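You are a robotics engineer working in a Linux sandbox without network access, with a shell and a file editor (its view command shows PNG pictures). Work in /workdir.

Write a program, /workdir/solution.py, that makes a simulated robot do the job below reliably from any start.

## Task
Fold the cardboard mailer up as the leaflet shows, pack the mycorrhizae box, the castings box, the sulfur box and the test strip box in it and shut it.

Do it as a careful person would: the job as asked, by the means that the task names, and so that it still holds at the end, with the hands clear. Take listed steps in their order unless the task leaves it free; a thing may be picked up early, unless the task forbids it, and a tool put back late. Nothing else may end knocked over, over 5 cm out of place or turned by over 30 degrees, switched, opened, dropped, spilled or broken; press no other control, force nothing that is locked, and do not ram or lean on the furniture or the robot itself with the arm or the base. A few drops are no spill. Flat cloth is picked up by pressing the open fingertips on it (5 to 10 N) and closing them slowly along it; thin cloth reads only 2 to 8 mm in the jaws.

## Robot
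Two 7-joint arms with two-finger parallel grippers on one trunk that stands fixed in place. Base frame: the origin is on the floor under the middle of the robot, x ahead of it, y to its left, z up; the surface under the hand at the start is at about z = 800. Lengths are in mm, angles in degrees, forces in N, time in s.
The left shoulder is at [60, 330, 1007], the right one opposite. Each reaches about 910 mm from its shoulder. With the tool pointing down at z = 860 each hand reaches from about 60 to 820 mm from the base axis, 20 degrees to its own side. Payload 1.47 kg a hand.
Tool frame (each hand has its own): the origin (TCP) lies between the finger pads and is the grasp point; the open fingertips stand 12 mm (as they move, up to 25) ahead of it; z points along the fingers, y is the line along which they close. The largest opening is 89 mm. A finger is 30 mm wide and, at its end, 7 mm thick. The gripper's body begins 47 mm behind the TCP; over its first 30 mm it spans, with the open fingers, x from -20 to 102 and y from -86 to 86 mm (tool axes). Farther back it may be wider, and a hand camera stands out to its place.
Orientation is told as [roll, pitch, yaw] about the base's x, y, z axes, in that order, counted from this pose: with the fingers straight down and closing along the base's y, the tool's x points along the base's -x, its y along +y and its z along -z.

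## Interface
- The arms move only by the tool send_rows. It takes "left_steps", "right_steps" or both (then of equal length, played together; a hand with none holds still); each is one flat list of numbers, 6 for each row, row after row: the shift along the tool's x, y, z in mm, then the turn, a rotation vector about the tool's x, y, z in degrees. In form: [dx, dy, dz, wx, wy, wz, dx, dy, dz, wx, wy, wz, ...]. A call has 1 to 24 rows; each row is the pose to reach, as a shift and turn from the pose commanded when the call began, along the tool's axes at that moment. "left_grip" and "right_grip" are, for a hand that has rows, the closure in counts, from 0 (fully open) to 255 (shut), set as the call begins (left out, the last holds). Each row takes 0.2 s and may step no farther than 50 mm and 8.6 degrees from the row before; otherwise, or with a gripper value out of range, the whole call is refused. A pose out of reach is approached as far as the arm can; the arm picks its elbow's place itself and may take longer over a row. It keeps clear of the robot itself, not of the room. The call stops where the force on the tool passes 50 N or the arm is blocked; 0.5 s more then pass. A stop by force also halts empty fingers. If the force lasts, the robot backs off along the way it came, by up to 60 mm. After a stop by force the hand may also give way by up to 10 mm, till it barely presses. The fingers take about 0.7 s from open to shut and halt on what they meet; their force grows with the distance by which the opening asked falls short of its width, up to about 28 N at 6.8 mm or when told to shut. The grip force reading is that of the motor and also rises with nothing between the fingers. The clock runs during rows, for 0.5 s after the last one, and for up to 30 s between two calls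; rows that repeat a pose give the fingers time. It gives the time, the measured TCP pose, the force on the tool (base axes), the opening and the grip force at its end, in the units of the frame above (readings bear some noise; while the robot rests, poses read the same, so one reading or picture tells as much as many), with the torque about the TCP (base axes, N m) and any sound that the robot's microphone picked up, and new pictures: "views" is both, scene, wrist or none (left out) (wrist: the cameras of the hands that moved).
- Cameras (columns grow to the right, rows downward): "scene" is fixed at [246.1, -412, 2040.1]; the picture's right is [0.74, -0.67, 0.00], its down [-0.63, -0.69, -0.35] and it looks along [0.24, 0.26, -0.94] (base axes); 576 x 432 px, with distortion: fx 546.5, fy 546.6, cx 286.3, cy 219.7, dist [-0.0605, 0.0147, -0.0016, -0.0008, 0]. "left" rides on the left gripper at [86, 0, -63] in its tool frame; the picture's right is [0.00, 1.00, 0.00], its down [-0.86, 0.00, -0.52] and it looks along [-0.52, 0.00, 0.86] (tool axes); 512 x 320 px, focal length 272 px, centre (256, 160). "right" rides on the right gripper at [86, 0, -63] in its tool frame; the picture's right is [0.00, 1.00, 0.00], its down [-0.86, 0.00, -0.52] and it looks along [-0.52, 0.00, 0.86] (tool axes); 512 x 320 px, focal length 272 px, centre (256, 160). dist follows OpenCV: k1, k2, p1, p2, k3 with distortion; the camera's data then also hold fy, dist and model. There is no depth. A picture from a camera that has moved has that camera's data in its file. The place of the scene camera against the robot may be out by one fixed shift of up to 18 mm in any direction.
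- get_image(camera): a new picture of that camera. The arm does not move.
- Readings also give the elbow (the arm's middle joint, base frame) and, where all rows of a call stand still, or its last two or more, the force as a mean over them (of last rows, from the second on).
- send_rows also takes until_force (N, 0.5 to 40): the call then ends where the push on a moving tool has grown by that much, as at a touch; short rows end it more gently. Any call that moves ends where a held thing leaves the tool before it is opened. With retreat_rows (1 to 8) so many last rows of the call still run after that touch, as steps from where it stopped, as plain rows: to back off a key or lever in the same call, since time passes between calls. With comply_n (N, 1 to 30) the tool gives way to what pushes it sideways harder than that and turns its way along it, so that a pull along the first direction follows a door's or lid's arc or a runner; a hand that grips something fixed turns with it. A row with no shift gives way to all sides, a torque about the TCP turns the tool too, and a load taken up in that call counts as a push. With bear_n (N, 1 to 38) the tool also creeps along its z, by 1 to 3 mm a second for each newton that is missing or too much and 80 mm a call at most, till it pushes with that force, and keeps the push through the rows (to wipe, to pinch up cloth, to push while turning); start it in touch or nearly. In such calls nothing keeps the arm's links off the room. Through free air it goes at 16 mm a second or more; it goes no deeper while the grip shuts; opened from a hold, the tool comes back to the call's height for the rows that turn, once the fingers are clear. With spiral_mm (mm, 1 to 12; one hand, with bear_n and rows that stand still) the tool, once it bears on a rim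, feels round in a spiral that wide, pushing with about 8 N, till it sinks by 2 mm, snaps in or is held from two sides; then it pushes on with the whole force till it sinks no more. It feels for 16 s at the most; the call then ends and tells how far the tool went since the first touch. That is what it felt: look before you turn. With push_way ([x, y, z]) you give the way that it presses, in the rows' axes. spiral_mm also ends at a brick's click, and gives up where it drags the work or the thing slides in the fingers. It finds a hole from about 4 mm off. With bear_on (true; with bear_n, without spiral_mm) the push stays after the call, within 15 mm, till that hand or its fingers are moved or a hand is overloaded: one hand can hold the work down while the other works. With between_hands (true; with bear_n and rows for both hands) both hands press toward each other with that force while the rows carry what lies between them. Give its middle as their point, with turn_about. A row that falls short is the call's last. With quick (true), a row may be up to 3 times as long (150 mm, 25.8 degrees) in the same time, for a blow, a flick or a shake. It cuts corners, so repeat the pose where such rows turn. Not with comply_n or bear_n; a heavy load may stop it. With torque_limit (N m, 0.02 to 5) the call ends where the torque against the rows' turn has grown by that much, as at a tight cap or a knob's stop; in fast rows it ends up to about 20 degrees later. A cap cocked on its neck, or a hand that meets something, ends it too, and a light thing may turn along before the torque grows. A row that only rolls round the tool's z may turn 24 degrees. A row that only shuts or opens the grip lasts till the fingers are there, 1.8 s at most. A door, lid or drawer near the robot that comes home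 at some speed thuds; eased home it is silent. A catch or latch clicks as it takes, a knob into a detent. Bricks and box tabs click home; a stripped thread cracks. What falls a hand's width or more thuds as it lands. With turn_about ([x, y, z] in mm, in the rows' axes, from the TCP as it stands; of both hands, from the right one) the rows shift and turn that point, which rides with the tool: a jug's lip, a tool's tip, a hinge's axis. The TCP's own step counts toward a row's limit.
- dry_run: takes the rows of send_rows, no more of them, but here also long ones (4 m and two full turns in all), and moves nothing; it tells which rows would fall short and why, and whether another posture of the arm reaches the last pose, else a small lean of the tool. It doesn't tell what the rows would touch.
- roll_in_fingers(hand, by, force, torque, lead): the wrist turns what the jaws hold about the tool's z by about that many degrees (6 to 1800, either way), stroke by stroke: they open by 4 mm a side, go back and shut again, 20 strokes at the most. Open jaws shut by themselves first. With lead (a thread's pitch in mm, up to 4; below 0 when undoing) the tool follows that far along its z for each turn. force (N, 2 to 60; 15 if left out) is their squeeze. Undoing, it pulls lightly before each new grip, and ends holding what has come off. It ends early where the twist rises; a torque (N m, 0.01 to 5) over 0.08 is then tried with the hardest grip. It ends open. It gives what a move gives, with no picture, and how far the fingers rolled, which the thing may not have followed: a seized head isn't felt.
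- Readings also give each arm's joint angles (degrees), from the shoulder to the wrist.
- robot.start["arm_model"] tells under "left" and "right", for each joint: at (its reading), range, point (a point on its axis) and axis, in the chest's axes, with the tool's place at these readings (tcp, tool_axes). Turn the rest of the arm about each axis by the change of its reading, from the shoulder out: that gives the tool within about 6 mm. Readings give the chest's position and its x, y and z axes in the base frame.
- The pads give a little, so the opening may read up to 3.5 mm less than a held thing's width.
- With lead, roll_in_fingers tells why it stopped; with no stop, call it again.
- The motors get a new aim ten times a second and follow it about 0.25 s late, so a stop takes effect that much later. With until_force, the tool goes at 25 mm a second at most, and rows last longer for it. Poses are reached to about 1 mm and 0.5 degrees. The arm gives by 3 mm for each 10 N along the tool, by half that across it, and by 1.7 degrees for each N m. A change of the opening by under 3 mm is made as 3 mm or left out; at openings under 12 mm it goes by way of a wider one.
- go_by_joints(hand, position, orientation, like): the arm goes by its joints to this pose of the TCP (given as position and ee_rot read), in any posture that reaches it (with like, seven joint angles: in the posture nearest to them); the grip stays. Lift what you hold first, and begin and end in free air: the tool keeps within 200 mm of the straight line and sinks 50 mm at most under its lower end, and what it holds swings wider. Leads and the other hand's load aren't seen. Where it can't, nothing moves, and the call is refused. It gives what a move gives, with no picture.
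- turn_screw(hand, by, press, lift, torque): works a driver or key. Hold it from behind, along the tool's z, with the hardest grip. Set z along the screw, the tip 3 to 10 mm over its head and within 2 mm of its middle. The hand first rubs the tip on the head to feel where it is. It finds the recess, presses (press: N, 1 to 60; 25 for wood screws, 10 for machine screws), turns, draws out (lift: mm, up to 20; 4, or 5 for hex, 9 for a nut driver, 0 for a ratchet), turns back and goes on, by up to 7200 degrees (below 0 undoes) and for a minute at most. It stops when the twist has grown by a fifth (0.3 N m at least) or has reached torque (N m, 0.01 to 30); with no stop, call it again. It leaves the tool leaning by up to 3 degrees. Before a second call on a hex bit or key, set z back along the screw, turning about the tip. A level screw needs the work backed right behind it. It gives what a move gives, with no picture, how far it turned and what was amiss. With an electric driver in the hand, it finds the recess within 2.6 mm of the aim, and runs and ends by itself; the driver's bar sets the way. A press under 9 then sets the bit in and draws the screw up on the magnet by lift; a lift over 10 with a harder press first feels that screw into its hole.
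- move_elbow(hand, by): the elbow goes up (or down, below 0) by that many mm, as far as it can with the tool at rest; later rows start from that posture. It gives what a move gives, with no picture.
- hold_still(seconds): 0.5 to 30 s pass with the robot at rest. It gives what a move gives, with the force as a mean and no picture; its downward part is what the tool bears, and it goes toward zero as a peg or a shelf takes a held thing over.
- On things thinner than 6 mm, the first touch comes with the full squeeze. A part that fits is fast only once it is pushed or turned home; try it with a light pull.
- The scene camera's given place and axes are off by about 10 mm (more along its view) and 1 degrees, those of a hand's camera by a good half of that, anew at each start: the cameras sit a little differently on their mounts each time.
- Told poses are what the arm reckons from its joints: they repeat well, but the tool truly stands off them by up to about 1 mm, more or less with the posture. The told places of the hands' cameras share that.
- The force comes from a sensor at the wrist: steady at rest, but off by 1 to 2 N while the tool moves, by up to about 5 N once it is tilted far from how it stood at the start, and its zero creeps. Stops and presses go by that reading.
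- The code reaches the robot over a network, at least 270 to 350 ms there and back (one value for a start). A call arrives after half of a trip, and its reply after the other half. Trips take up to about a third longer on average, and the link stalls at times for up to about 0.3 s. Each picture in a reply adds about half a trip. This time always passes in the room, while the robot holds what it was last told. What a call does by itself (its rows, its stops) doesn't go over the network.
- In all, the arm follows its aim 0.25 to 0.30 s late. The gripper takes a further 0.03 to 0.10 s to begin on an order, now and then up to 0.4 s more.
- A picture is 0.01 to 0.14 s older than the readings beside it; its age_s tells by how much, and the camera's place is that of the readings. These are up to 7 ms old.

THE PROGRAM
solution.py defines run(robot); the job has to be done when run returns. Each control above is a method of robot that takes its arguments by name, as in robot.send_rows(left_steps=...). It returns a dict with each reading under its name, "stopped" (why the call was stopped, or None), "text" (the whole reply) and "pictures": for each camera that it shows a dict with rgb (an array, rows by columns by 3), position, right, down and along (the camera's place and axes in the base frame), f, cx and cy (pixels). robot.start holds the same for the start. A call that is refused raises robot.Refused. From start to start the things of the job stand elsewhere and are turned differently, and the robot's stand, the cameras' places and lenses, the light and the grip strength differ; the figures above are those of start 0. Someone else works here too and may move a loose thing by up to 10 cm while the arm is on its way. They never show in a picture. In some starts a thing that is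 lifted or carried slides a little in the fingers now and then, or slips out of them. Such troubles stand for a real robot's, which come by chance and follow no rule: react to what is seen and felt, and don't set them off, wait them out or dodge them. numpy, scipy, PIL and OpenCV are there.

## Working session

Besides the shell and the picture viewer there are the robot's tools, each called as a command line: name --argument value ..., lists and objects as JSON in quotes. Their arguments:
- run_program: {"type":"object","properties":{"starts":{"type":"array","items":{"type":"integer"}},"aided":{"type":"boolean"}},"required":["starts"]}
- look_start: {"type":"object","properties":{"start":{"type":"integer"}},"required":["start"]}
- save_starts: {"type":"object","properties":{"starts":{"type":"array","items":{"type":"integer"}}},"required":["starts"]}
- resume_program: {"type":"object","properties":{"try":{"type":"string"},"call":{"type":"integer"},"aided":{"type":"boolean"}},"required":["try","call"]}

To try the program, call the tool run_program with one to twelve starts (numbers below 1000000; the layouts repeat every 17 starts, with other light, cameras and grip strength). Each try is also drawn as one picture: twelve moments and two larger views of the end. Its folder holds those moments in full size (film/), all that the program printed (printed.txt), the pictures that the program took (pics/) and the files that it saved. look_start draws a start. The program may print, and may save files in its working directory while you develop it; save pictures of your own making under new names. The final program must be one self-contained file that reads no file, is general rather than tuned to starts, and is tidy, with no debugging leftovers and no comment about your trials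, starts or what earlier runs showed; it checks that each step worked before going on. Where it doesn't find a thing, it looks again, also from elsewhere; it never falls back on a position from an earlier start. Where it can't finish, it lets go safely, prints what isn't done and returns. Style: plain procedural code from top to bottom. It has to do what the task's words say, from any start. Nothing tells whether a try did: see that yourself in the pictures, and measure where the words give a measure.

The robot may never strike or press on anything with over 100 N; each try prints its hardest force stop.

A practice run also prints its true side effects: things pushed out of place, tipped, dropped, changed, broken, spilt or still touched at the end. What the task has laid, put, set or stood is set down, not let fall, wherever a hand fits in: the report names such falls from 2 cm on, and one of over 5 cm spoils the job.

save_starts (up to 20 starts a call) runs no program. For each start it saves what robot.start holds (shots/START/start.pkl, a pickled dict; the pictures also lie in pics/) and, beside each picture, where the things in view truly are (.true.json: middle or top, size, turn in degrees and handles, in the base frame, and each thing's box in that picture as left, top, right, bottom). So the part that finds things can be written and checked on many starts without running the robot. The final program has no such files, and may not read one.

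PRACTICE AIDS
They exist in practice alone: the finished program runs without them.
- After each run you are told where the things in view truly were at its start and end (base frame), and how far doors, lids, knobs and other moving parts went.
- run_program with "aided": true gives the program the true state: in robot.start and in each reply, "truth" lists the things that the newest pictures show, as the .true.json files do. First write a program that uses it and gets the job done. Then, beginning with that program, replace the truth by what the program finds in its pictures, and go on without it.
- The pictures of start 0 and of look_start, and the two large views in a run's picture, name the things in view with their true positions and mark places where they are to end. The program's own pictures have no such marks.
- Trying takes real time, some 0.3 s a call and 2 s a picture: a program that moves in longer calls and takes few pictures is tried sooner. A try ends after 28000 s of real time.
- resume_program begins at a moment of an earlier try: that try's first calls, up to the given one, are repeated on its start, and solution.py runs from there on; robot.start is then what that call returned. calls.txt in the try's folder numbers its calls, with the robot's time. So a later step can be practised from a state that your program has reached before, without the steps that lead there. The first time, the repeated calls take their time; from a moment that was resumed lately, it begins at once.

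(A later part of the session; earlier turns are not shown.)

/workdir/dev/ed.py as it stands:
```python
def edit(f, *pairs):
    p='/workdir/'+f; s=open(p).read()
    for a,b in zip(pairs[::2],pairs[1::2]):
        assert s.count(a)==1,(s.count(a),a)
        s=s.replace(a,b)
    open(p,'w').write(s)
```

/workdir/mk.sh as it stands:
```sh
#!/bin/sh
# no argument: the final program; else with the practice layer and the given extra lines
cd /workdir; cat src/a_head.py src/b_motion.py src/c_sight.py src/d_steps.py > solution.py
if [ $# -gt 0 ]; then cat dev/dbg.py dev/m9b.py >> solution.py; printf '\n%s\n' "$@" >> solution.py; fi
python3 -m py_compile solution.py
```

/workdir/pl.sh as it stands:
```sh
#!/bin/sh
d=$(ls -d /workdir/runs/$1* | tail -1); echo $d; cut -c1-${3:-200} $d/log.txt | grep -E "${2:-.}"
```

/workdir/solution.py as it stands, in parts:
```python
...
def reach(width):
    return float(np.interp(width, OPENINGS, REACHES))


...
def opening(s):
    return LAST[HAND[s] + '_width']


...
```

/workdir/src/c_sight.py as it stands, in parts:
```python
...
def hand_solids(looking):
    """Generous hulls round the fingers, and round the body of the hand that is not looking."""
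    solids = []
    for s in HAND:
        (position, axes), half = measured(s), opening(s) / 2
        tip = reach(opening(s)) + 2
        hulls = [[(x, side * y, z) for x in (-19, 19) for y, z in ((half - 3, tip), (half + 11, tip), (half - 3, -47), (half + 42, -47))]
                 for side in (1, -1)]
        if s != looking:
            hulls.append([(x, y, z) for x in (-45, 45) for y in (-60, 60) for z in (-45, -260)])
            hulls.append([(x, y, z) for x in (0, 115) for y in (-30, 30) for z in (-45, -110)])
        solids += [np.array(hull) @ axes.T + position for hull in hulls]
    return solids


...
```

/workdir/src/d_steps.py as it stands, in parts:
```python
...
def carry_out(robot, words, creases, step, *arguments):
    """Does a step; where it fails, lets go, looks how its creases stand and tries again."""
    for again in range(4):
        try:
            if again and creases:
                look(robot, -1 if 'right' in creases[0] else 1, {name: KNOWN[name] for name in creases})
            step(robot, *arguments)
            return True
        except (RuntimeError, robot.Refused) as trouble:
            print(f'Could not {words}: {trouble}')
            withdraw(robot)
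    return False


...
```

run_program --starts '[19,23,3,30]' --aided true

```text
start 19: the program ran to its end; ended at 963 s after 397 calls; force stops 0; side effects: none; picture: runs/079_start19/film.png
truly, at the start (base frame, mm): cardboard mailer middle [546.0, 9.0, 801.0], turned -79.0 degrees; mycorrhizae box middle [476.0, 249.0, 810.0], turned 28.0 degrees; cardboard mailer inside top [549.0, 9.0, 803.0], turned -79.0 degrees; castings box middle [573.0, 253.0, 810.0], turned -11.0 degrees; sulfur box middle [465.0, -295.0, 810.0], turned 12.0 degrees; test strip box middle [589.0, -315.0, 810.0], turned -2.0 degrees; cardboard mailer left front ear middle [449.0, 99.0, 801.0], turned to -0.0 degrees (shut 90.0, open 0.0); cardboard mailer left wall top middle [517.0, 151.0, 801.0], turned to -0.0 degrees (shut 90.0, open 0.0); cardboard mailer left inner wall middle [511.0, 179.0, 801.0], turned to -0.0 degrees (shut 90.0, open 0.0); cardboard mailer left outer wall middle [523.0, 121.0, 801.0], turned to -0.0 degrees (shut 90.0, open 0.0); cardboard mailer right front ear middle [491.0, -112.0, 801.0], turned to -0.0 degrees (shut 90.0, open 0.0); cardboard mailer front wall middle [469.0, -7.0, 801.0], turned to 0.0 degrees (shut 90.0, open 0.0); cardboard mailer left back ear middle [600.0, 129.0, 801.0], turned to 0.0 degrees (shut 90.0, open 0.0); cardboard mailer right inner wall middle [580.0, -162.0, 801.0], turned to -0.0 degrees (shut 90.0, open 0.0); cardboard mailer right wall top middle [574.0, -134.0, 801.0], turned to -0.0 degrees (shut 90.0, open 0.0); cardboard mailer right outer wall middle [568.0, -104.0, 801.0], turned to -0.0 degrees (shut 90.0, open 0.0)
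truly, at the end (base frame, mm): cardboard mailer left wall top middle [512.0, 65.0, 854.0], turned to 93.3 degrees (shut 90.0, open 0.0); cardboard mailer right wall top middle [522.0, -105.0, 854.0], turned to 93.5 degrees (shut 90.0, open 0.0); cardboard mailer left outer wall middle [512.0, 68.0, 828.0], turned to 89.5 degrees (shut 90.0, open 0.0); cardboard mailer right outer wall middle [522.0, -109.0, 828.0], turned to 89.5 degrees (shut 90.0, open 0.0); cardboard mailer left lid wing middle [513.0, 57.0, 833.0], turned to 88.8 degrees (shut 90.0, open 0.0); cardboard mailer right lid wing middle [522.0, -97.0, 833.0], turned to 88.8 degrees (shut 90.0, open 0.0); cardboard mailer left inner wall middle [512.0, 61.0, 828.0], turned to 85.9 degrees (shut 90.0, open 0.0); cardboard mailer right inner wall middle [522.0, -101.0, 828.0], turned to 85.7 degrees (shut 90.0, open 0.0); cardboard mailer lid middle [517.0, -20.0, 852.0], turned to 91.1 degrees (shut 90.0, open 0.0); cardboard mailer front wall middle [465.0, -23.0, 828.0], turned to 89.1 degrees (shut 90.0, open 0.0); cardboard mailer tuck flap middle [468.0, -23.0, 827.0], turned to 88.4 degrees (shut 90.0, open 0.0); cardboard mailer back wall middle [568.0, -17.0, 828.0], turned to 91.4 degrees (shut 90.0, open 0.0); small spray bottle middle [670.0, -485.0, 912.0], turned 110.0 degrees; small spray bottle trigger middle [680.0, -514.0, 980.0], turned to -0.0 degrees (shut 0.0, open 20.0)
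truly, parts that move: cardboard mailer left front ear turns from 90 (shut) to 0 (open) degrees: -0 at the start, -5.2 to 148.5 on the way, 89.4 at the end; cardboard mailer left wall top turns from 90 (shut) to 0 (open) degrees: -0 at the start, -0 to 98 on the way, 93.3 at the end; cardboard mailer left inner wall turns from 90 (shut) to 0 (open) degrees: -0 at the start, -0 to 108.3 on the way, 85.9 at the end; cardboard mailer left outer wall turns from 90 (shut) to 0 (open) degrees: -0 at the start, -0 to 90.5 on the way, 89.5 at the end; cardboard mailer right front ear turns from 90 (shut) to 0 (open) degrees: -0 at the start, -5.2 to 148.2 on the way, 89.4 at the end; cardboard mailer front wall turns from 90 (shut) to 0 (open) degrees: 0 at the start, 0 to 137.1 on the way, 89.1 at the end; cardboard mailer left back ear turns from 90 (shut) to 0 (open) degrees: 0 at the start, -9.4 to 141.7 on the way, 89.4 at the end; cardboard mailer right inner wall turns from 90 (shut) to 0 (open) degrees: -0 at the start, -0 to 108.7 on the way, 85.7 at the end
The mailer is folded, packed and shut.

start 23: the program ran to its end; ended at 1029 s after 443 calls; force stops 0; side effects: none; picture: runs/079_start23/film.png
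truly, at the start (base frame, mm): cardboard mailer middle [554.0, -1.0, 801.0], turned -70.0 degrees; mycorrhizae box middle [477.0, 265.0, 810.0], turned 8.0 degrees; cardboard mailer inside top [558.0, 0.0, 803.0], turned -70.0 degrees; castings box middle [561.0, 260.0, 810.0], turned -11.0 degrees; sulfur box middle [444.0, -290.0, 810.0], turned 1.0 degrees; test strip box middle [598.0, -288.0, 810.0], turned 18.0 degrees; cardboard mailer left front ear middle [446.0, 74.0, 801.0], turned to -0.0 degrees (shut 90.0, open 0.0); cardboard mailer left inner wall middle [496.0, 163.0, 801.0], turned to -0.0 degrees (shut 90.0, open 0.0); cardboard mailer left wall top middle [505.0, 135.0, 801.0], turned to -0.0 degrees (shut 90.0, open 0.0); cardboard mailer left outer wall middle [515.0, 107.0, 801.0], turned to -0.0 degrees (shut 90.0, open 0.0); cardboard mailer front wall middle [481.0, -27.0, 801.0], turned to 0.0 degrees (shut 90.0, open 0.0); cardboard mailer left back ear middle [590.0, 126.0, 801.0], turned to 0.0 degrees (shut 90.0, open 0.0); cardboard mailer right front ear middle [518.0, -128.0, 801.0], turned to -0.0 degrees (shut 90.0, open 0.0); cardboard mailer back wall middle [628.0, 25.0, 801.0], turned to -0.0 degrees (shut 90.0, open 0.0); cardboard mailer right outer wall middle [593.0, -109.0, 801.0], turned to -0.0 degrees (shut 90.0, open 0.0); cardboard mailer right wall top middle [603.0, -137.0, 801.0], turned to -0.0 degrees (shut 90.0, open 0.0)
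truly, at the end (base frame, mm): cardboard mailer inside top [517.0, -11.0, 803.0], turned -86.0 degrees; cardboard mailer left wall top middle [507.0, 74.0, 854.0], turned to 93.9 degrees (shut 90.0, open 0.0); cardboard mailer right wall top middle [519.0, -96.0, 854.0], turned to 93.5 degrees (shut 90.0, open 0.0); cardboard mailer left outer wall middle [507.0, 77.0, 828.0], turned to 89.5 degrees (shut 90.0, open 0.0); cardboard mailer right outer wall middle [519.0, -99.0, 828.0], turned to 89.5 degrees (shut 90.0, open 0.0); cardboard mailer left lid wing middle [509.0, 66.0, 833.0], turned to 88.8 degrees (shut 90.0, open 0.0); cardboard mailer left inner wall middle [508.0, 70.0, 828.0], turned to 85.3 degrees (shut 90.0, open 0.0); cardboard mailer right lid wing middle [519.0, -88.0, 833.0], turned to 88.8 degrees (shut 90.0, open 0.0); cardboard mailer right inner wall middle [519.0, -92.0, 828.0], turned to 85.7 degrees (shut 90.0, open 0.0); cardboard mailer lid middle [514.0, -11.0, 852.0], turned to 91.5 degrees (shut 90.0, open 0.0); cardboard mailer front wall middle [461.0, -14.0, 828.0], turned to 89.3 degrees (shut 90.0, open 0.0); cardboard mailer tuck flap middle [464.0, -14.0, 827.0], turned to 88.0 degrees (shut 90.0, open 0.0); cardboard mailer back wall middle [564.0, -7.0, 828.0], turned to 91.2 degrees (shut 90.0, open 0.0); small spray bottle middle [670.0, -485.0, 912.0], turned 110.0 degrees
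truly, parts that move: cardboard mailer left front ear turns from 90 (shut) to 0 (open) degrees: -0 at the start, -3.4 to 150.7 on the way, 89.4 at the end; cardboard mailer left inner wall turns from 90 (shut) to 0 (open) degrees: -0 at the start, -0 to 100.1 on the way, 85.3 at the end; cardboard mailer left wall top turns from 90 (shut) to 0 (open) degrees: -0 at the start, -0 to 98.1 on the way, 93.9 at the end; cardboard mailer left outer wall turns from 90 (shut) to 0 (open) degrees: -0 at the start, -0.1 to 90.5 on the way, 89.5 at the end; cardboard mailer front wall turns from 90 (shut) to 0 (open) degrees: 0 at the start, 0 to 136.2 on the way, 89.3 at the end; cardboard mailer left back ear turns from 90 (shut) to 0 (open) degrees: 0 at the start, -10 to 143 on the way, 89.4 at the end; cardboard mailer right front ear turns from 90 (shut) to 0 (open) degrees: -0 at the start, -3.4 to 148.3 on the way, 89.4 at the end; cardboard mailer back wall turns from 90 (shut) to 0 (open) degrees: -0 at the start, -0 to 99.2 on the way, 91.2 at the end
Could not pack the sulfur box: the jaws shut on nothing
Could not pack the sulfur box: it has slipped out of the jaws
The mailer is folded, packed and shut.

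start 3: the program ran to its end; ended at 970 s after 401 calls; force stops 0; side effects: none; picture: runs/079_start3/film.png
truly, at the start (base frame, mm): cardboard mailer middle [533.0, -82.0, 801.0], turned -91.0 degrees; mycorrhizae box middle [451.0, 168.0, 810.0], turned 1.0 degrees; cardboard mailer inside top [537.0, -82.0, 803.0], turned -91.0 degrees; castings box middle [590.0, 168.0, 810.0], turned 16.0 degrees; sulfur box middle [453.0, -384.0, 810.0], turned -11.0 degrees; test strip box middle [584.0, -386.0, 810.0], turned 0.0 degrees; cardboard mailer right front ear middle [454.0, -188.0, 801.0], turned to -0.0 degrees (shut 90.0, open 0.0); cardboard mailer right inner wall middle [530.0, -256.0, 801.0], turned to -0.0 degrees (shut 90.0, open 0.0); cardboard mailer right wall top middle [530.0, -227.0, 801.0], turned to -0.0 degrees (shut 90.0, open 0.0); cardboard mailer right outer wall middle [531.0, -197.0, 801.0], turned to -0.0 degrees (shut 90.0, open 0.0); cardboard mailer left front ear middle [458.0, 26.0, 801.0], turned to -0.0 degrees (shut 90.0, open 0.0); cardboard mailer left wall top middle [535.0, 62.0, 801.0], turned to -0.0 degrees (shut 90.0, open 0.0); cardboard mailer left inner wall middle [535.0, 91.0, 801.0], turned to -0.0 degrees (shut 90.0, open 0.0); cardboard mailer left outer wall middle [534.0, 33.0, 801.0], turned to -0.0 degrees (shut 90.0, open 0.0); cardboard mailer front wall middle [455.0, -81.0, 801.0], turned to 0.0 degrees (shut 90.0, open 0.0); cardboard mailer left back ear middle [611.0, 24.0, 801.0], turned to 0.0 degrees (shut 90.0, open 0.0)
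truly, at the end (base frame, mm): cardboard mailer inside top [515.0, -94.0, 803.0], turned -85.0 degrees; cardboard mailer right wall top middle [518.0, -179.0, 854.0], turned to 93.4 degrees (shut 90.0, open 0.0); cardboard mailer left wall top middle [504.0, -9.0, 854.0], turned to 93.3 degrees (shut 90.0, open 0.0); cardboard mailer right outer wall middle [518.0, -182.0, 828.0], turned to 89.5 degrees (shut 90.0, open 0.0); cardboard mailer left outer wall middle [503.0, -6.0, 828.0], turned to 89.5 degrees (shut 90.0, open 0.0); cardboard mailer right lid wing middle [518.0, -171.0, 833.0], turned to 88.8 degrees (shut 90.0, open 0.0); cardboard mailer left lid wing middle [505.0, -17.0, 833.0], turned to 88.8 degrees (shut 90.0, open 0.0); cardboard mailer right inner wall middle [517.0, -175.0, 828.0], turned to 85.8 degrees (shut 90.0, open 0.0); cardboard mailer left inner wall middle [504.0, -13.0, 828.0], turned to 86.0 degrees (shut 90.0, open 0.0); cardboard mailer lid middle [511.0, -94.0, 852.0], turned to 91.3 degrees (shut 90.0, open 0.0); cardboard mailer front wall middle [459.0, -98.0, 828.0], turned to 89.2 degrees (shut 90.0, open 0.0); cardboard mailer tuck flap middle [462.0, -98.0, 827.0], turned to 88.2 degrees (shut 90.0, open 0.0); cardboard mailer back wall middle [561.0, -90.0, 828.0], turned to 91.3 degrees (shut 90.0, open 0.0); small spray bottle middle [670.0, -585.0, 912.0], turned 110.0 degrees; small spray bottle trigger middle [680.0, -614.0, 980.0], turned to -0.0 degrees (shut 0.0, open 20.0); potting scoop middle [608.0, 431.0, 821.0], turned -83.0 degrees
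truly, parts that move: cardboard mailer right front ear turns from 90 (shut) to 0 (open) degrees: -0 at the start, -5.4 to 152.9 on the way, 89.4 at the end; cardboard mailer right inner wall turns from 90 (shut) to 0 (open) degrees: -0 at the start, -0 to 101.9 on the way, 85.8 at the end; cardboard mailer right wall top turns from 90 (shut) to 0 (open) degrees: -0 at the start, -0.2 to 98 on the way, 93.4 at the end; cardboard mailer right outer wall turns from 90 (shut) to 0 (open) degrees: -0 at the start, -0.1 to 91.8 on the way, 89.5 at the end; cardboard mailer left front ear turns from 90 (shut) to 0 (open) degrees: -0 at the start, -5.4 to 149.3 on the way, 89.4 at the end; cardboard mailer left wall top turns from 90 (shut) to 0 (open) degrees: -0 at the start, -0 to 98 on the way, 93.3 at the end; cardboard mailer left inner wall turns from 90 (shut) to 0 (open) degrees: -0 at the start, -0 to 109.9 on the way, 86 at the end; cardboard mailer left outer wall turns from 90 (shut) to 0 (open) degrees: -0 at the start, -0 to 90.5 on the way, 89.5 at the end
The mailer is folded, packed and shut.

start 30: the program ran to its end; ended at 965 s after 396 calls; force stops 0; side effects: none; picture: runs/079_start30/film.png
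truly, at the start (base frame, mm): cardboard mailer middle [532.0, -6.0, 801.0], turned -90.0 degrees; mycorrhizae box middle [448.0, 248.0, 810.0], turned -4.0 degrees; cardboard mailer inside top [536.0, -6.0, 803.0], turned -90.0 degrees; castings box middle [564.0, 258.0, 810.0], turned -18.0 degrees; sulfur box middle [454.0, -289.0, 810.0], turned -6.0 degrees; test strip box middle [548.0, -291.0, 810.0], turned 0.0 degrees; cardboard mailer left front ear middle [456.0, 102.0, 801.0], turned to -0.0 degrees (shut 90.0, open 0.0); cardboard mailer left inner wall middle [533.0, 168.0, 801.0], turned to -0.0 degrees (shut 90.0, open 0.0); cardboard mailer left wall top middle [533.0, 139.0, 801.0], turned to -0.0 degrees (shut 90.0, open 0.0); cardboard mailer left outer wall middle [533.0, 109.0, 801.0], turned to -0.0 degrees (shut 90.0, open 0.0); cardboard mailer front wall middle [454.0, -5.0, 801.0], turned to 0.0 degrees (shut 90.0, open 0.0); cardboard mailer left back ear middle [609.0, 101.0, 801.0], turned to 0.0 degrees (shut 90.0, open 0.0); cardboard mailer right front ear middle [454.0, -112.0, 801.0], turned to -0.0 degrees (shut 90.0, open 0.0); cardboard mailer right inner wall middle [530.0, -180.0, 801.0], turned to -0.0 degrees (shut 90.0, open 0.0); cardboard mailer right wall top middle [531.0, -151.0, 801.0], turned to -0.0 degrees (shut 90.0, open 0.0); cardboard mailer right outer wall middle [531.0, -121.0, 801.0], turned to -0.0 degrees (shut 90.0, open 0.0)
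truly, at the end (base frame, mm): cardboard mailer inside top [517.0, -13.0, 803.0], turned -86.0 degrees; cardboard mailer left wall top middle [508.0, 72.0, 854.0], turned to 93.8 degrees (shut 90.0, open 0.0); cardboard mailer right wall top middle [519.0, -99.0, 854.0], turned to 93.5 degrees (shut 90.0, open 0.0); cardboard mailer left outer wall middle [508.0, 75.0, 828.0], turned to 89.5 degrees (shut 90.0, open 0.0); cardboard mailer right outer wall middle [519.0, -102.0, 828.0], turned to 89.5 degrees (shut 90.0, open 0.0); cardboard mailer left lid wing middle [509.0, 64.0, 833.0], turned to 88.8 degrees (shut 90.0, open 0.0); cardboard mailer left inner wall middle [508.0, 68.0, 828.0], turned to 85.4 degrees (shut 90.0, open 0.0); cardboard mailer right lid wing middle [519.0, -91.0, 833.0], turned to 88.8 degrees (shut 90.0, open 0.0); cardboard mailer right inner wall middle [519.0, -95.0, 828.0], turned to 85.7 degrees (shut 90.0, open 0.0); cardboard mailer lid middle [514.0, -13.0, 852.0], turned to 91.4 degrees (shut 90.0, open 0.0); cardboard mailer front wall middle [462.0, -17.0, 828.0], turned to 89.2 degrees (shut 90.0, open 0.0); cardboard mailer tuck flap middle [465.0, -17.0, 827.0], turned to 88.0 degrees (shut 90.0, open 0.0); cardboard mailer back wall middle [564.0, -10.0, 828.0], turned to 91.2 degrees (shut 90.0, open 0.0); small spray bottle middle [670.0, -485.0, 912.0], turned 110.0 degrees; potting scoop middle [606.0, 529.0, 821.0], turned -102.0 degrees
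truly, parts that move: cardboard mailer left front ear turns from 90 (shut) to 0 (open) degrees: -0 at the start, -4.4 to 149.7 on the way, 89.4 at the end; cardboard mailer left inner wall turns from 90 (shut) to 0 (open) degrees: -0 at the start, -0 to 107.7 on the way, 85.4 at the end; cardboard mailer left wall top turns from 90 (shut) to 0 (open) degrees: -0 at the start, -0 to 98.2 on the way, 93.8 at the end; cardboard mailer left outer wall turns from 90 (shut) to 0 (open) degrees: -0 at the start, -0.1 to 90.5 on the way, 89.5 at the end; cardboard mailer front wall turns from 90 (shut) to 0 (open) degrees: 0 at the start, 0 to 136.7 on the way, 89.2 at the end; cardboard mailer left back ear turns from 90 (shut) to 0 (open) degrees: 0 at the start, -9 to 141.1 on the way, 89.4 at the end; cardboard mailer right front ear turns from 90 (shut) to 0 (open) degrees: -0 at the start, -4.4 to 149.8 on the way, 89.4 at the end; cardboard mailer right inner wall turns from 90 (shut) to 0 (open) degrees: -0 at the start, -0 to 110.3 on the way, 85.7 at the end
The mailer is folded, packed and shut.
```

```bash
cd /workdir && for r in 19 23 3 30; do ./pl.sh 079_start$r 'JLIM|reach|REFUSED|WANTED|!!|END|blocked|passed' 230; done; ./pl.sh 079_start23 . 170 | sed -n '/pack the sulf/,/pack the test/p' | grep -vE "ease_off|withdraw|glance|swing"
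```

```text
/workdir/runs/079_start19
106 fold_ears:688 [l (5.0,0.4,18)] R(83,-120,15) F(-0.7,-1.2,-1.0) w0 JLIM[136, -70, -111, 90, -18, 65, -163]
182 clamp_wall:781 R(-12,-85,61) F(0.2,-0.8,1.2) w28 JLIM[92, 16, -65, 125, 16, 42, -168]
183 clamp_wall:782 R(-5.2,-85,25) F(0.3,-0.5,1.4) w28 JLIM[81, 20, -54, 125, 20, 38, -171]
184 clamp_wall:783 R(-4.5,-85,25) F(-0.1,-0.2,1.3) w10 JLIM[79, 19, -52, 125, 19, 37, -170] rlin=87
185 bear_down:264 R(-4.7,-85,25) F(-0.2,-1.1,23) w10 JLIM[76, 17, -49, 126, 17, 36, -168]
199 ease_off:774 R(-5.0,-85,22) F(-0.4,-0.1,1.7) w10 JLIM[76, 17, -49, 127, 16, 35, -167]
200 ease_off:775 R(-4.1,-85,22) F(0,-0.1,1.3) w24 JLIM[76, 17, -49, 127, 17, 34, -168]
206 clamp_wall:781 R(-12,-85,61) F(-0.2,-0.2,1.3) w28 JLIM[83, 12, -56, 125, 9, 42, -162]
207 clamp_wall:782 R(-4.6,-85,24) F(0,0.1,1.4) w28 JLIM[77, 18, -50, 126, 17, 36, -168]
208 clamp_wall:783 R(-4.8,-85,24) F(0.2,0.2,1.2) w10 JLIM[77, 17, -50, 126, 17, 36, -168] @[513, -18, 4, 0]
209 bear_down:264 R(-5.0,-85,24) F(-2.9,-0.9,24) w10 JLIM[77, 17, -50, 126, 17, 36, -167]
210 bear_down:269 R(-5.0,-85,24) F(-2.0,-0.9,20) w10 JLIM[77, 17, -50, 126, 16, 36, -167]
228 ease_off:774 R(-4.1,-85,22) F(-1.2,-1.3,3.6) w10 JLIM[76, 17, -49, 126, 17, 36, -167] @[515, -18, 3, 0]
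229 ease_off:775 R(-3.9,-85,21) F(0,-0.2,1.1) w24 JLIM[76, 18, -49, 126, 17, 35, -167]
314 put_box:926 R(-14,-34,55) w61 JLIM[87, 22, -58, 118, 21, 46, -166]
315 put_box:928 R(-17,-33,25) w61 JLIM[84, 24, -54, 120, 25, 42, -167]
316 ease_off:774 R(-17,-33,26) w61 JLIM[84, 24, -54, 120, 25, 42, -167]
317 ease_off:775 R(-17,-33,27) w66 JLIM[84, 24, -54, 120, 25, 42, -167]
319 glance:860 R(-15,-22,164) F(-0.6,-0.7,0.4) w88 JLIM[90, 22, -66, 102, 22, 70, -165]
362 clamp_wall:782 R(-22,-85,30) F(0.4,-0.3,1.0) w28 JLIM[88, 14, -60, 133, 12, 30, -163]
363 clamp_wall:783 R(-22,-85,29) F(0.2,-0.4,1.1) w10 JLIM[88, 13, -59, 133, 13, 30, -164] rlin=87
364 bear_down:264 R(-22,-85,29) F(-1.8,-1.2,24) w10 JLIM[88, 13, -59, 133, 12, 30, -163]
371 ease_off:774 R(-22,-85,27) F(-0.3,-0.6,1.5) w10 JLIM[88, 13, -59, 134, 11, 28, -163]
372 ease_off:775 R(-21,-85,27) w24 JLIM[88, 13, -59, 134, 12, 28, -163]
!! The mailer is folded, packed and shut.
END F=89 B=91 LID=91 TUCK=88 lfe=89 rfe=89 lbe=89 rbe=89 lwg=89 rwg=89 lw=90 rw=90 lrim=93 rrim=94 llin=86 rlin=86 {'myco': '(29,34,13,0.0)', 'cast': '(-16,34,13,0.0)', 'sulf': '(27,-32,13,0.0)', 'test': '(-17,-31,13,0.0)'}
/workdir/runs/079_start23
85 fold_ears:688 L(84,121,15) w0 JLIM[136, -67, -112, 94, -15, 59, -162] [r (-1.7,-1.0,22)]
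106 fold_ears:688 [l (2.6,-0.2,20)] R(83,-120,15) F(-1.1,-0.1,1.6) w0 JLIM[136, -70, -110, 90, -18, 64, -163]
183 clamp_wall:781 R(-12,-84,62) w28 JLIM[93, 17, -66, 124, 18, 43, -168]
184 clamp_wall:782 R(-4.9,-85,25) w28 JLIM[79, 19, -52, 125, 20, 37, -170]
185 clamp_wall:783 R(-5.0,-85,25) w10 JLIM[80, 19, -52, 125, 19, 37, -169]
186 bear_down:264 R(-4.5,-85,25) F(-1.1,0.1,22) w10 JLIM[76, 18, -48, 125, 17, 36, -168]
200 ease_off:774 R(-4.8,-85,22) w10 JLIM[76, 17, -48, 126, 17, 35, -167]
201 ease_off:775 R(-3.7,-84,22) w24 JLIM[75, 18, -47, 125, 17, 35, -167]
207 clamp_wall:781 R(-10,-85,62) w28 JLIM[82, 13, -54, 124, 10, 42, -163]
208 clamp_wall:782 R(-5.6,-86,25) w28 JLIM[77, 18, -50, 125, 17, 37, -168]
209 clamp_wall:783 R(-4.7,-85,25) F(-0.9,0.2,0.4) w10 JLIM[77, 18, -49, 125, 17, 37, -167] @[512, -9, 4, 0]
210 bear_down:264 R(-4.4,-85,25) F(-0.5,0.1,24) w10 JLIM[76, 18, -49, 125, 17, 36, -168]
228 ease_off:774 R(-4.1,-85,21) w10 JLIM[76, 18, -48, 126, 17, 35, -168]
229 ease_off:775 R(-4.1,-85,21) w24 JLIM[76, 18, -48, 126, 17, 35, -168]
!! Could not pack the sulfur box: the jaws shut on nothing
!! Could not pack the sulfur box: it has slipped out of the jaws
344 glance:862 R(-50,-211,182) F(-1.1,0.3,-0.4) w88 JLIM[66, -12, -48, 121, -10, 67, -162]
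359 put_box:926 R(-14,-34,54) w61 JLIM[89, 23, -59, 118, 24, 46, -167]
360 put_box:928 R(-17,-33,26) w61 JLIM[84, 25, -53, 119, 24, 43, -167]
361 ease_off:774 R(-17,-33,26) w61 JLIM[84, 25, -53, 119, 24, 43, -167]
362 ease_off:775 R(-17,-33,27) w66 JLIM[84, 25, -53, 119, 24, 43, -167]
364 glance:860 R(-15,-19,162) w88 JLIM[89, 23, -64, 101, 22, 71, -165]
407 clamp_wall:782 R(-22,-85,31) w28 JLIM[90, 14, -60, 132, 13, 30, -164]
408 clamp_wall:783 R(-22,-85,30) w10 JLIM[89, 14, -60, 132, 13, 31, -164]
409 bear_down:264 R(-22,-85,29) F(-3.8,-1.2,26) w10 JLIM[89, 14, -59, 132, 13, 30, -164]
410 bear_down:269 R(-22,-85,29) F(-2.8,-1.5,19) w10 JLIM[89, 14, -59, 133, 13, 30, -164]
417 ease_off:774 R(-22,-85,27) F(-1.4,-0.5,0.5) w10 JLIM[89, 14, -59, 133, 12, 29, -163]
418 ease_off:775 R(-22,-85,27) w24 JLIM[89, 14, -59, 133, 12, 29, -163]
!! The mailer is folded, packed and shut.
END F=89 B=91 LID=92 TUCK=88 lfe=89 rfe=89 lbe=89 rbe=89 lwg=89 rwg=89 lw=90 rw=90 lrim=94 rrim=94 llin=85 rlin=86 {'myco': '(27,34,13,0.0)', 'cast': '(-19,33,13,0.0)', 'sulf': '(27,-32,13,0.0)', 'test': '(-17,-32,13,0.0)'}
/workdir/runs/079_start30
105 fold_ears:688 [l (4.4,-1.3,19)] R(84,-122,15) w0 JLIM[136, -69, -111, 90, -18, 65, -163]
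181 clamp_wall:781 R(-11,-85,62) w27 JLIM[92, 16, -65, 124, 17, 43, -168]
182 clamp_wall:782 R(-5.3,-85,24) w27 JLIM[79, 19, -52, 125, 20, 38, -170]
183 clamp_wall:783 R(-4.8,-85,25) w10 JLIM[79, 19, -52, 124, 20, 38, -170] @[512, -11, 4, 0]
184 bear_down:264 R(-4.8,-85,24) F(0.9,-0.2,20) w10 JLIM[76, 18, -49, 126, 17, 36, -169]
197 ease_off:774 R(-5.0,-85,21) w10 JLIM[77, 17, -49, 127, 17, 34, -168]
198 ease_off:775 R(-4.3,-84,21) w24 JLIM[77, 17, -49, 127, 17, 34, -168]
204 clamp_wall:781 R(-10,-86,62) w28 JLIM[84, 13, -57, 124, 10, 42, -163]
205 clamp_wall:782 R(-4.7,-85,24) w28 JLIM[78, 18, -51, 125, 18, 37, -169]
206 clamp_wall:783 R(-5.0,-85,25) w10 JLIM[77, 18, -50, 125, 18, 37, -169] rlin=87 @[512, -14, 5, 0]
207 bear_down:264 R(-5.3,-84,24) F(-0.1,-0.5,22) w10 JLIM[75, 17, -48, 126, 16, 36, -168]
225 ease_off:774 R(-4.5,-85,21) F(1.0,0.1,-0.1) w10 JLIM[75, 17, -47, 126, 16, 35, -167]
226 ease_off:775 R(-4.5,-85,21) w24 JLIM[75, 17, -47, 126, 16, 35, -167]
311 put_box:926 R(-14,-32,55) w61 JLIM[86, 21, -55, 118, 20, 46, -164]
312 put_box:928 R(-17,-32,26) w61 JLIM[83, 24, -51, 120, 23, 42, -166]
313 ease_off:774 R(-16,-32,26) w61 JLIM[83, 24, -52, 120, 23, 42, -166]
314 ease_off:775 R(-17,-32,27) w66 JLIM[83, 24, -52, 120, 23, 42, -166]
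316 glance:860 R(-15,-20,162) w88 JLIM[88, 22, -64, 101, 21, 71, -164]
359 clamp_wall:782 R(-23,-85,29) w28 JLIM[90, 13, -60, 133, 12, 30, -164]
360 clamp_wall:783 R(-21,-85,29) F(0.2,-1.3,-0.2) w10 JLIM[89, 14, -60, 132, 12, 30, -164] LID=1 rlin=87 @[514, -14, 5, 0]
361 bear_down:264 R(-22,-84,29) F(-5.5,-3.4,25) w10 JLIM[89, 13, -60, 133, 13, 29, -164] TUCK=-2
362 bear_down:269 R(-22,-84,29) F(-1.8,-2.0,16) w10 JLIM[89, 13, -59, 133, 12, 29, -164]
363 bear_down:269 R(-22,-84,29) F(-1.3,-1.5,18) w10 JLIM[89, 13, -59, 133, 13, 29, -164]
370 ease_off:774 R(-21,-84,27) F(1.1,0.8,0.1) w10 JLIM[89, 13, -59, 134, 12, 28, -163]
371 ease_off:775 R(-21,-84,27) w24 JLIM[89, 13, -59, 134, 12, 28, -163]
!! The mailer is folded, packed and shut.
END F=89 B=91 LID=91 TUCK=88 lfe=89 rfe=89 lbe=89 rbe=89 lwg=89 rwg=89 lw=90 rw=90 lrim=94 rrim=94 llin=85 rlin=86 {'myco': '(28,33,13,0.0)', 'cast': '(-18,32,13,0.0)', 'sulf': '(28,-32,13,0.0)', 'test': '(-16,-32,13,0.0)'}
/workdir/runs/079_start30
105 fold_ears:688 [l (4.4,-1.3,19)] R(84,-122,15) w0 JLIM[136, -69, -111, 90, -18, 65, -163]
181 clamp_wall:781 R(-11,-85,62) w27 JLIM[92, 16, -65, 124, 17, 43, -168]
182 clamp_wall:782 R(-5.3,-85,24) w27 JLIM[79, 19, -52, 125, 20, 38, -170]
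183 clamp_wall:783 R(-4.8,-85,25) w10 JLIM[79, 19, -52, 124, 20, 38, -170] @[512, -11, 4, 0]
184 bear_down:264 R(-4.8,-85,24) F(0.9,-0.2,20) w10 JLIM[76, 18, -49, 126, 17, 36, -169]
197 ease_off:774 R(-5.0,-85,21) w10 JLIM[77, 17, -49, 127, 17, 34, -168]
198 ease_off:775 R(-4.3,-84,21) w24 JLIM[77, 17, -49, 127, 17, 34, -168]
204 clamp_wall:781 R(-10,-86,62) w28 JLIM[84, 13, -57, 124, 10, 42, -163]
205 clamp_wall:782 R(-4.7,-85,24) w28 JLIM[78, 18, -51, 125, 18, 37, -169]
206 clamp_wall:783 R(-5.0,-85,25) w10 JLIM[77, 18, -50, 125, 18, 37, -169] rlin=87 @[512, -14, 5, 0]
207 bear_down:264 R(-5.3,-84,24) F(-0.1,-0.5,22) w10 JLIM[75, 17, -48, 126, 16, 36, -168]
225 ease_off:774 R(-4.5,-85,21) F(1.0,0.1,-0.1) w10 JLIM[75, 17, -47, 126, 16, 35, -167]
226 ease_off:775 R(-4.5,-85,21) w24 JLIM[75, 17, -47, 126, 16, 35, -167]
311 put_box:926 R(-14,-32,55) w61 JLIM[86, 21, -55, 118, 20, 46, -164]
312 put_box:928 R(-17,-32,26) w61 JLIM[83, 24, -51, 120, 23, 42, -166]
313 ease_off:774 R(-16,-32,26) w61 JLIM[83, 24, -52, 120, 23, 42, -166]
314 ease_off:775 R(-17,-32,27) w66 JLIM[83, 24, -52, 120, 23, 42, -166]
316 glance:860 R(-15,-20,162) w88 JLIM[88, 22, -64, 101, 21, 71, -164]
359 clamp_wall:782 R(-23,-85,29) w28 JLIM[90, 13, -60, 133, 12, 30, -164]
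360 clamp_wall:783 R(-21,-85,29) F(0.2,-1.3,-0.2) w10 JLIM[89, 14, -60, 132, 12, 30, -164] LID=1 rlin=87 @[514, -14, 5, 0]
361 bear_down:264 R(-22,-84,29) F(-5.5,-3.4,25) w10 JLIM[89, 13, -60, 133, 13, 29, -164] TUCK=-2
362 bear_down:269 R(-22,-84,29) F(-1.8,-2.0,16) w10 JLIM[89, 13, -59, 133, 12, 29, -164]
363 bear_down:269 R(-22,-84,29) F(-1.3,-1.5,18) w10 JLIM[89, 13, -59, 133, 13, 29, -164]
370 ease_off:774 R(-21,-84,27) F(1.1,0.8,0.1) w10 JLIM[89, 13, -59, 134, 12, 28, -163]
371 ease_off:775 R(-21,-84,27) w24 JLIM[89, 13, -59, 134, 12, 28, -163]
!! The mailer is folded, packed and shut.
END F=89 B=91 LID=91 TUCK=88 lfe=89 rfe=89 lbe=89 rbe=89 lwg=89 rwg=89 lw=90 rw=90 lrim=94 rrim=94 llin=85 rlin=86 {'myco': '(28,33,13,0.0)', 'cast': '(-18,32,13,0.0)', 'sulf': '(28,-32,13,0.0)', 'test': '(-16,-32,13,0.0)'}
== pack the sulfur box t=667
   BOX sulf 0.87 at (-90,-274) err (0.7,0.9,-0.6) z 810.0 tilt 0
283 pick_box:906 R(-89,-271,123) w88
284 pick_box:909
   BOX sulf 0.69 at (-91,-275) err (-0.5,-0.6,-0.5) z 810.0 tilt 0
285 pick_box:911 R(-92,-273,79) F(-0.5,0.9,0.0) w88
286 pick_box:909
   BOX sulf 0.75 at (-91,-275) err (-0.5,-0.4,0.4) z 810.0 tilt 0
287 pick_box:911 R(-91,-274,48) w75
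288 pick_box:912 R(-91,-274,16) w75
289 pick_box:914 R(-92,-276,12) w56
!! Could not pack the sulfur box: the jaws shut on nothing
296 lift:258 R(-90,-237,117) w69
   BOX sulf 0.78 at (-103,-224) err (1.1,0.6,1.5) z 810.0 tilt 0
303 pick_box:906 R(-85,-239,144) w88
304 pick_box:906 R(-102,-227,124) F(-1.2,0.2,1.0) w88
305 pick_box:909
   BOX sulf 0.89 at (-103,-223) err (0.2,1.2,-0.4) z 810.0 tilt 0
306 pick_box:911 R(-103,-226,78) F(-0.6,0.4,0.8) w88
307 pick_box:909
   BOX sulf 0.79 at (-103,-224) err (0.2,0.7,-0.8) z 810.0 tilt 0
308 pick_box:911 R(-104,-225,49) F(-1.1,0.3,0.6) w75
309 pick_box:912 R(-104,-225,16) F(-1.2,0.4,0.7) w75
310 pick_box:914 R(-103,-224,13) F(-0.7,0.2,0.8) w62
311 pick_box:916 R(-87,-240,44) w56 NOTE stopped in row 19 (right hand): the held thing left the tool; the commanded pose is now the measured one
312 pick_box:916 R(-84,-240,44) w56
!! Could not pack the sulfur box: it has slipped out of the jaws
319 lift:258 R(-124,-240,150) w69
   BOX sulf 0.95 at (-88,-240) err (0.5,0.3,1.7) z 810.0 tilt 0
326 pick_box:906 R(-83,-239,145) F(-1.1,0.5,0.5) w89
327 pick_box:906 R(-85,-240,123) F(-1.6,0.5,0.2) w89
328 pick_box:909
   BOX sulf 0.71 at (-90,-239) err (-0.8,0.4,-0.7) z 810.0 tilt 0
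329 pick_box:911 R(-87,-238,79) w89
330 pick_box:909
   BOX sulf 0.68 at (-89,-240) err (-0.5,0,0.7) z 810.0 tilt 0
331 pick_box:911 R(-88,-240,48) F(-1.1,0.4,0.6) w75
332 pick_box:912 R(-89,-239,17) F(-1.4,0.3,0.2) w75
333 pick_box:914 R(-89,-240,14) F(-2.2,0.6,4.6) w61
334 pick_box:916 R(-84,-240,44) w61
335 pick_box:916 R(-85,-240,45) w61
336 put_box:926 R(-89,-34,41) w61
337 put_box:926 R(8.2,-33,59) F(-0.9,0.5,-0.2) w61
338 put_box:928 R(27,-33,29) w61
341 put_box:931 R(12,-24,119) w66
   SEEN True 0.97 err (0.2,0.8,0.3) 
   BOX sulf 0.55 at (29,-30) err (1.8,2.6,0.3) z 813.0 tilt 0
== pack the test strip box t=790
```

View /workdir/runs/079_start23/film.png

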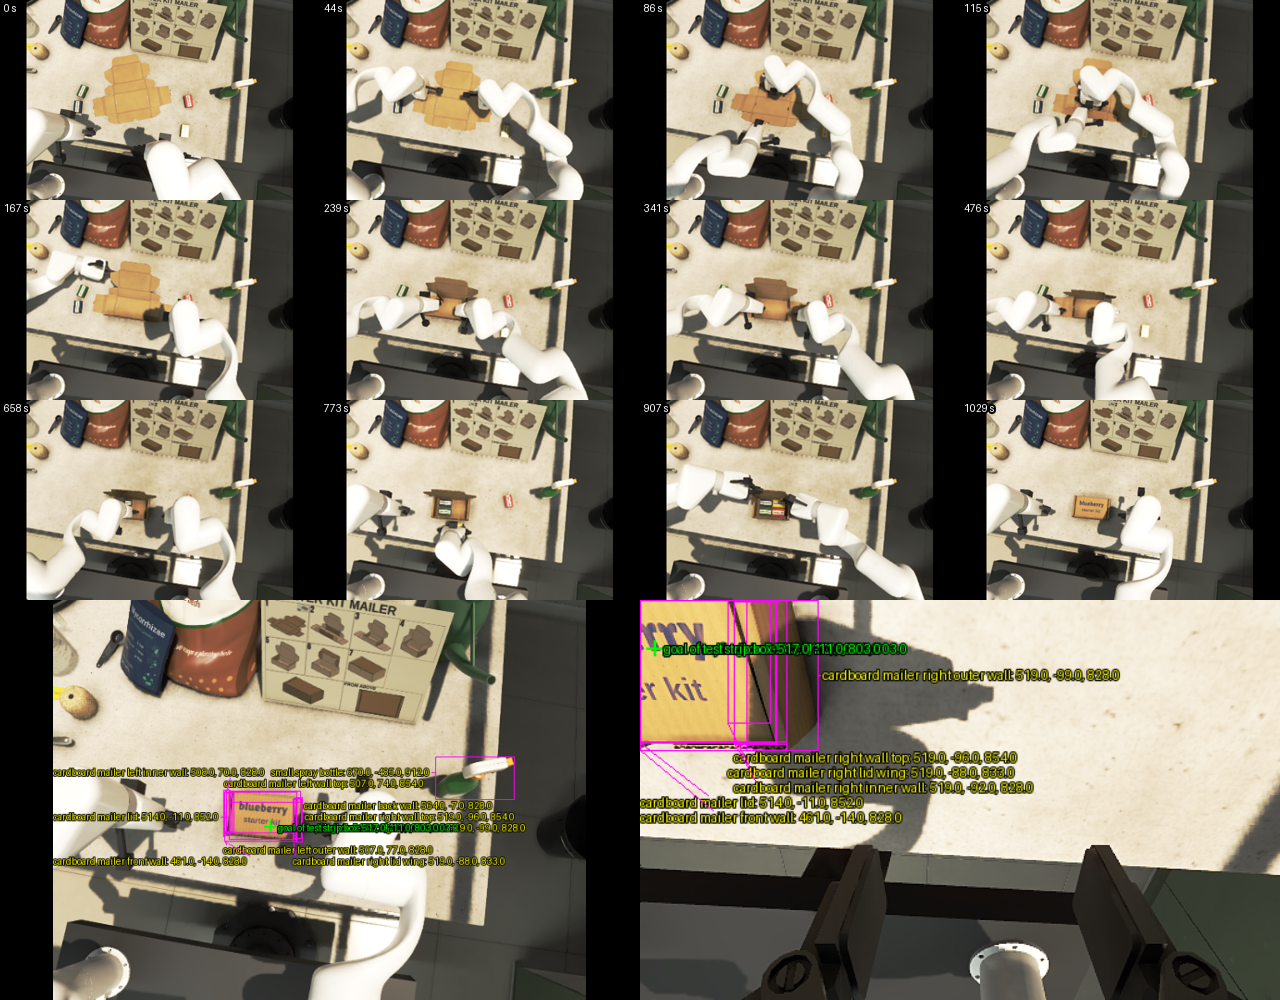

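```bash
cd /workdir && cat > /tmp/e.py <<'E'
exec(open('/workdir/dev/ed.py').read())
edit('src/d_steps.py', "for again in range(4):", "for again in range(5):")
edit('src/c_sight.py',
"""        tip = reach(opening(s)) + 2
        hulls = [[(x, side * y, z) for x in (-19, 19) for y, z in ((half - 3, tip), (half + 11, tip), (half - 3, -47), (half + 42, -47))]""",
"""        end = reach(opening(s)) + 2
        hulls = [[(x, side * y, z) for x in (-19, 19) for y, z in ((half - 3, end), (half + 11, end), (half - 3, -47), (half + 42, -47))]""")
E
python3 /tmp/e.py && ./mk.sh && python3 dev/mock.py && cp solution.py dev/final_v2.py && wc -l solution.py && (python3 -m pyflakes solution.py 2>/dev/null || true) && tail -5 solution.py
```

```text
The mailer is folded, packed and shut.
calls 376 t 990 {'the hand finds nothing to press on': 10}
1122 solution.py
    for number, step in enumerate(steps):
        if not carry_out(robot, *step):
            print('Not done:', '; '.join(words for words, *_ in steps[number:]))
            return
    print('The mailer is folded, packed and shut.')
```

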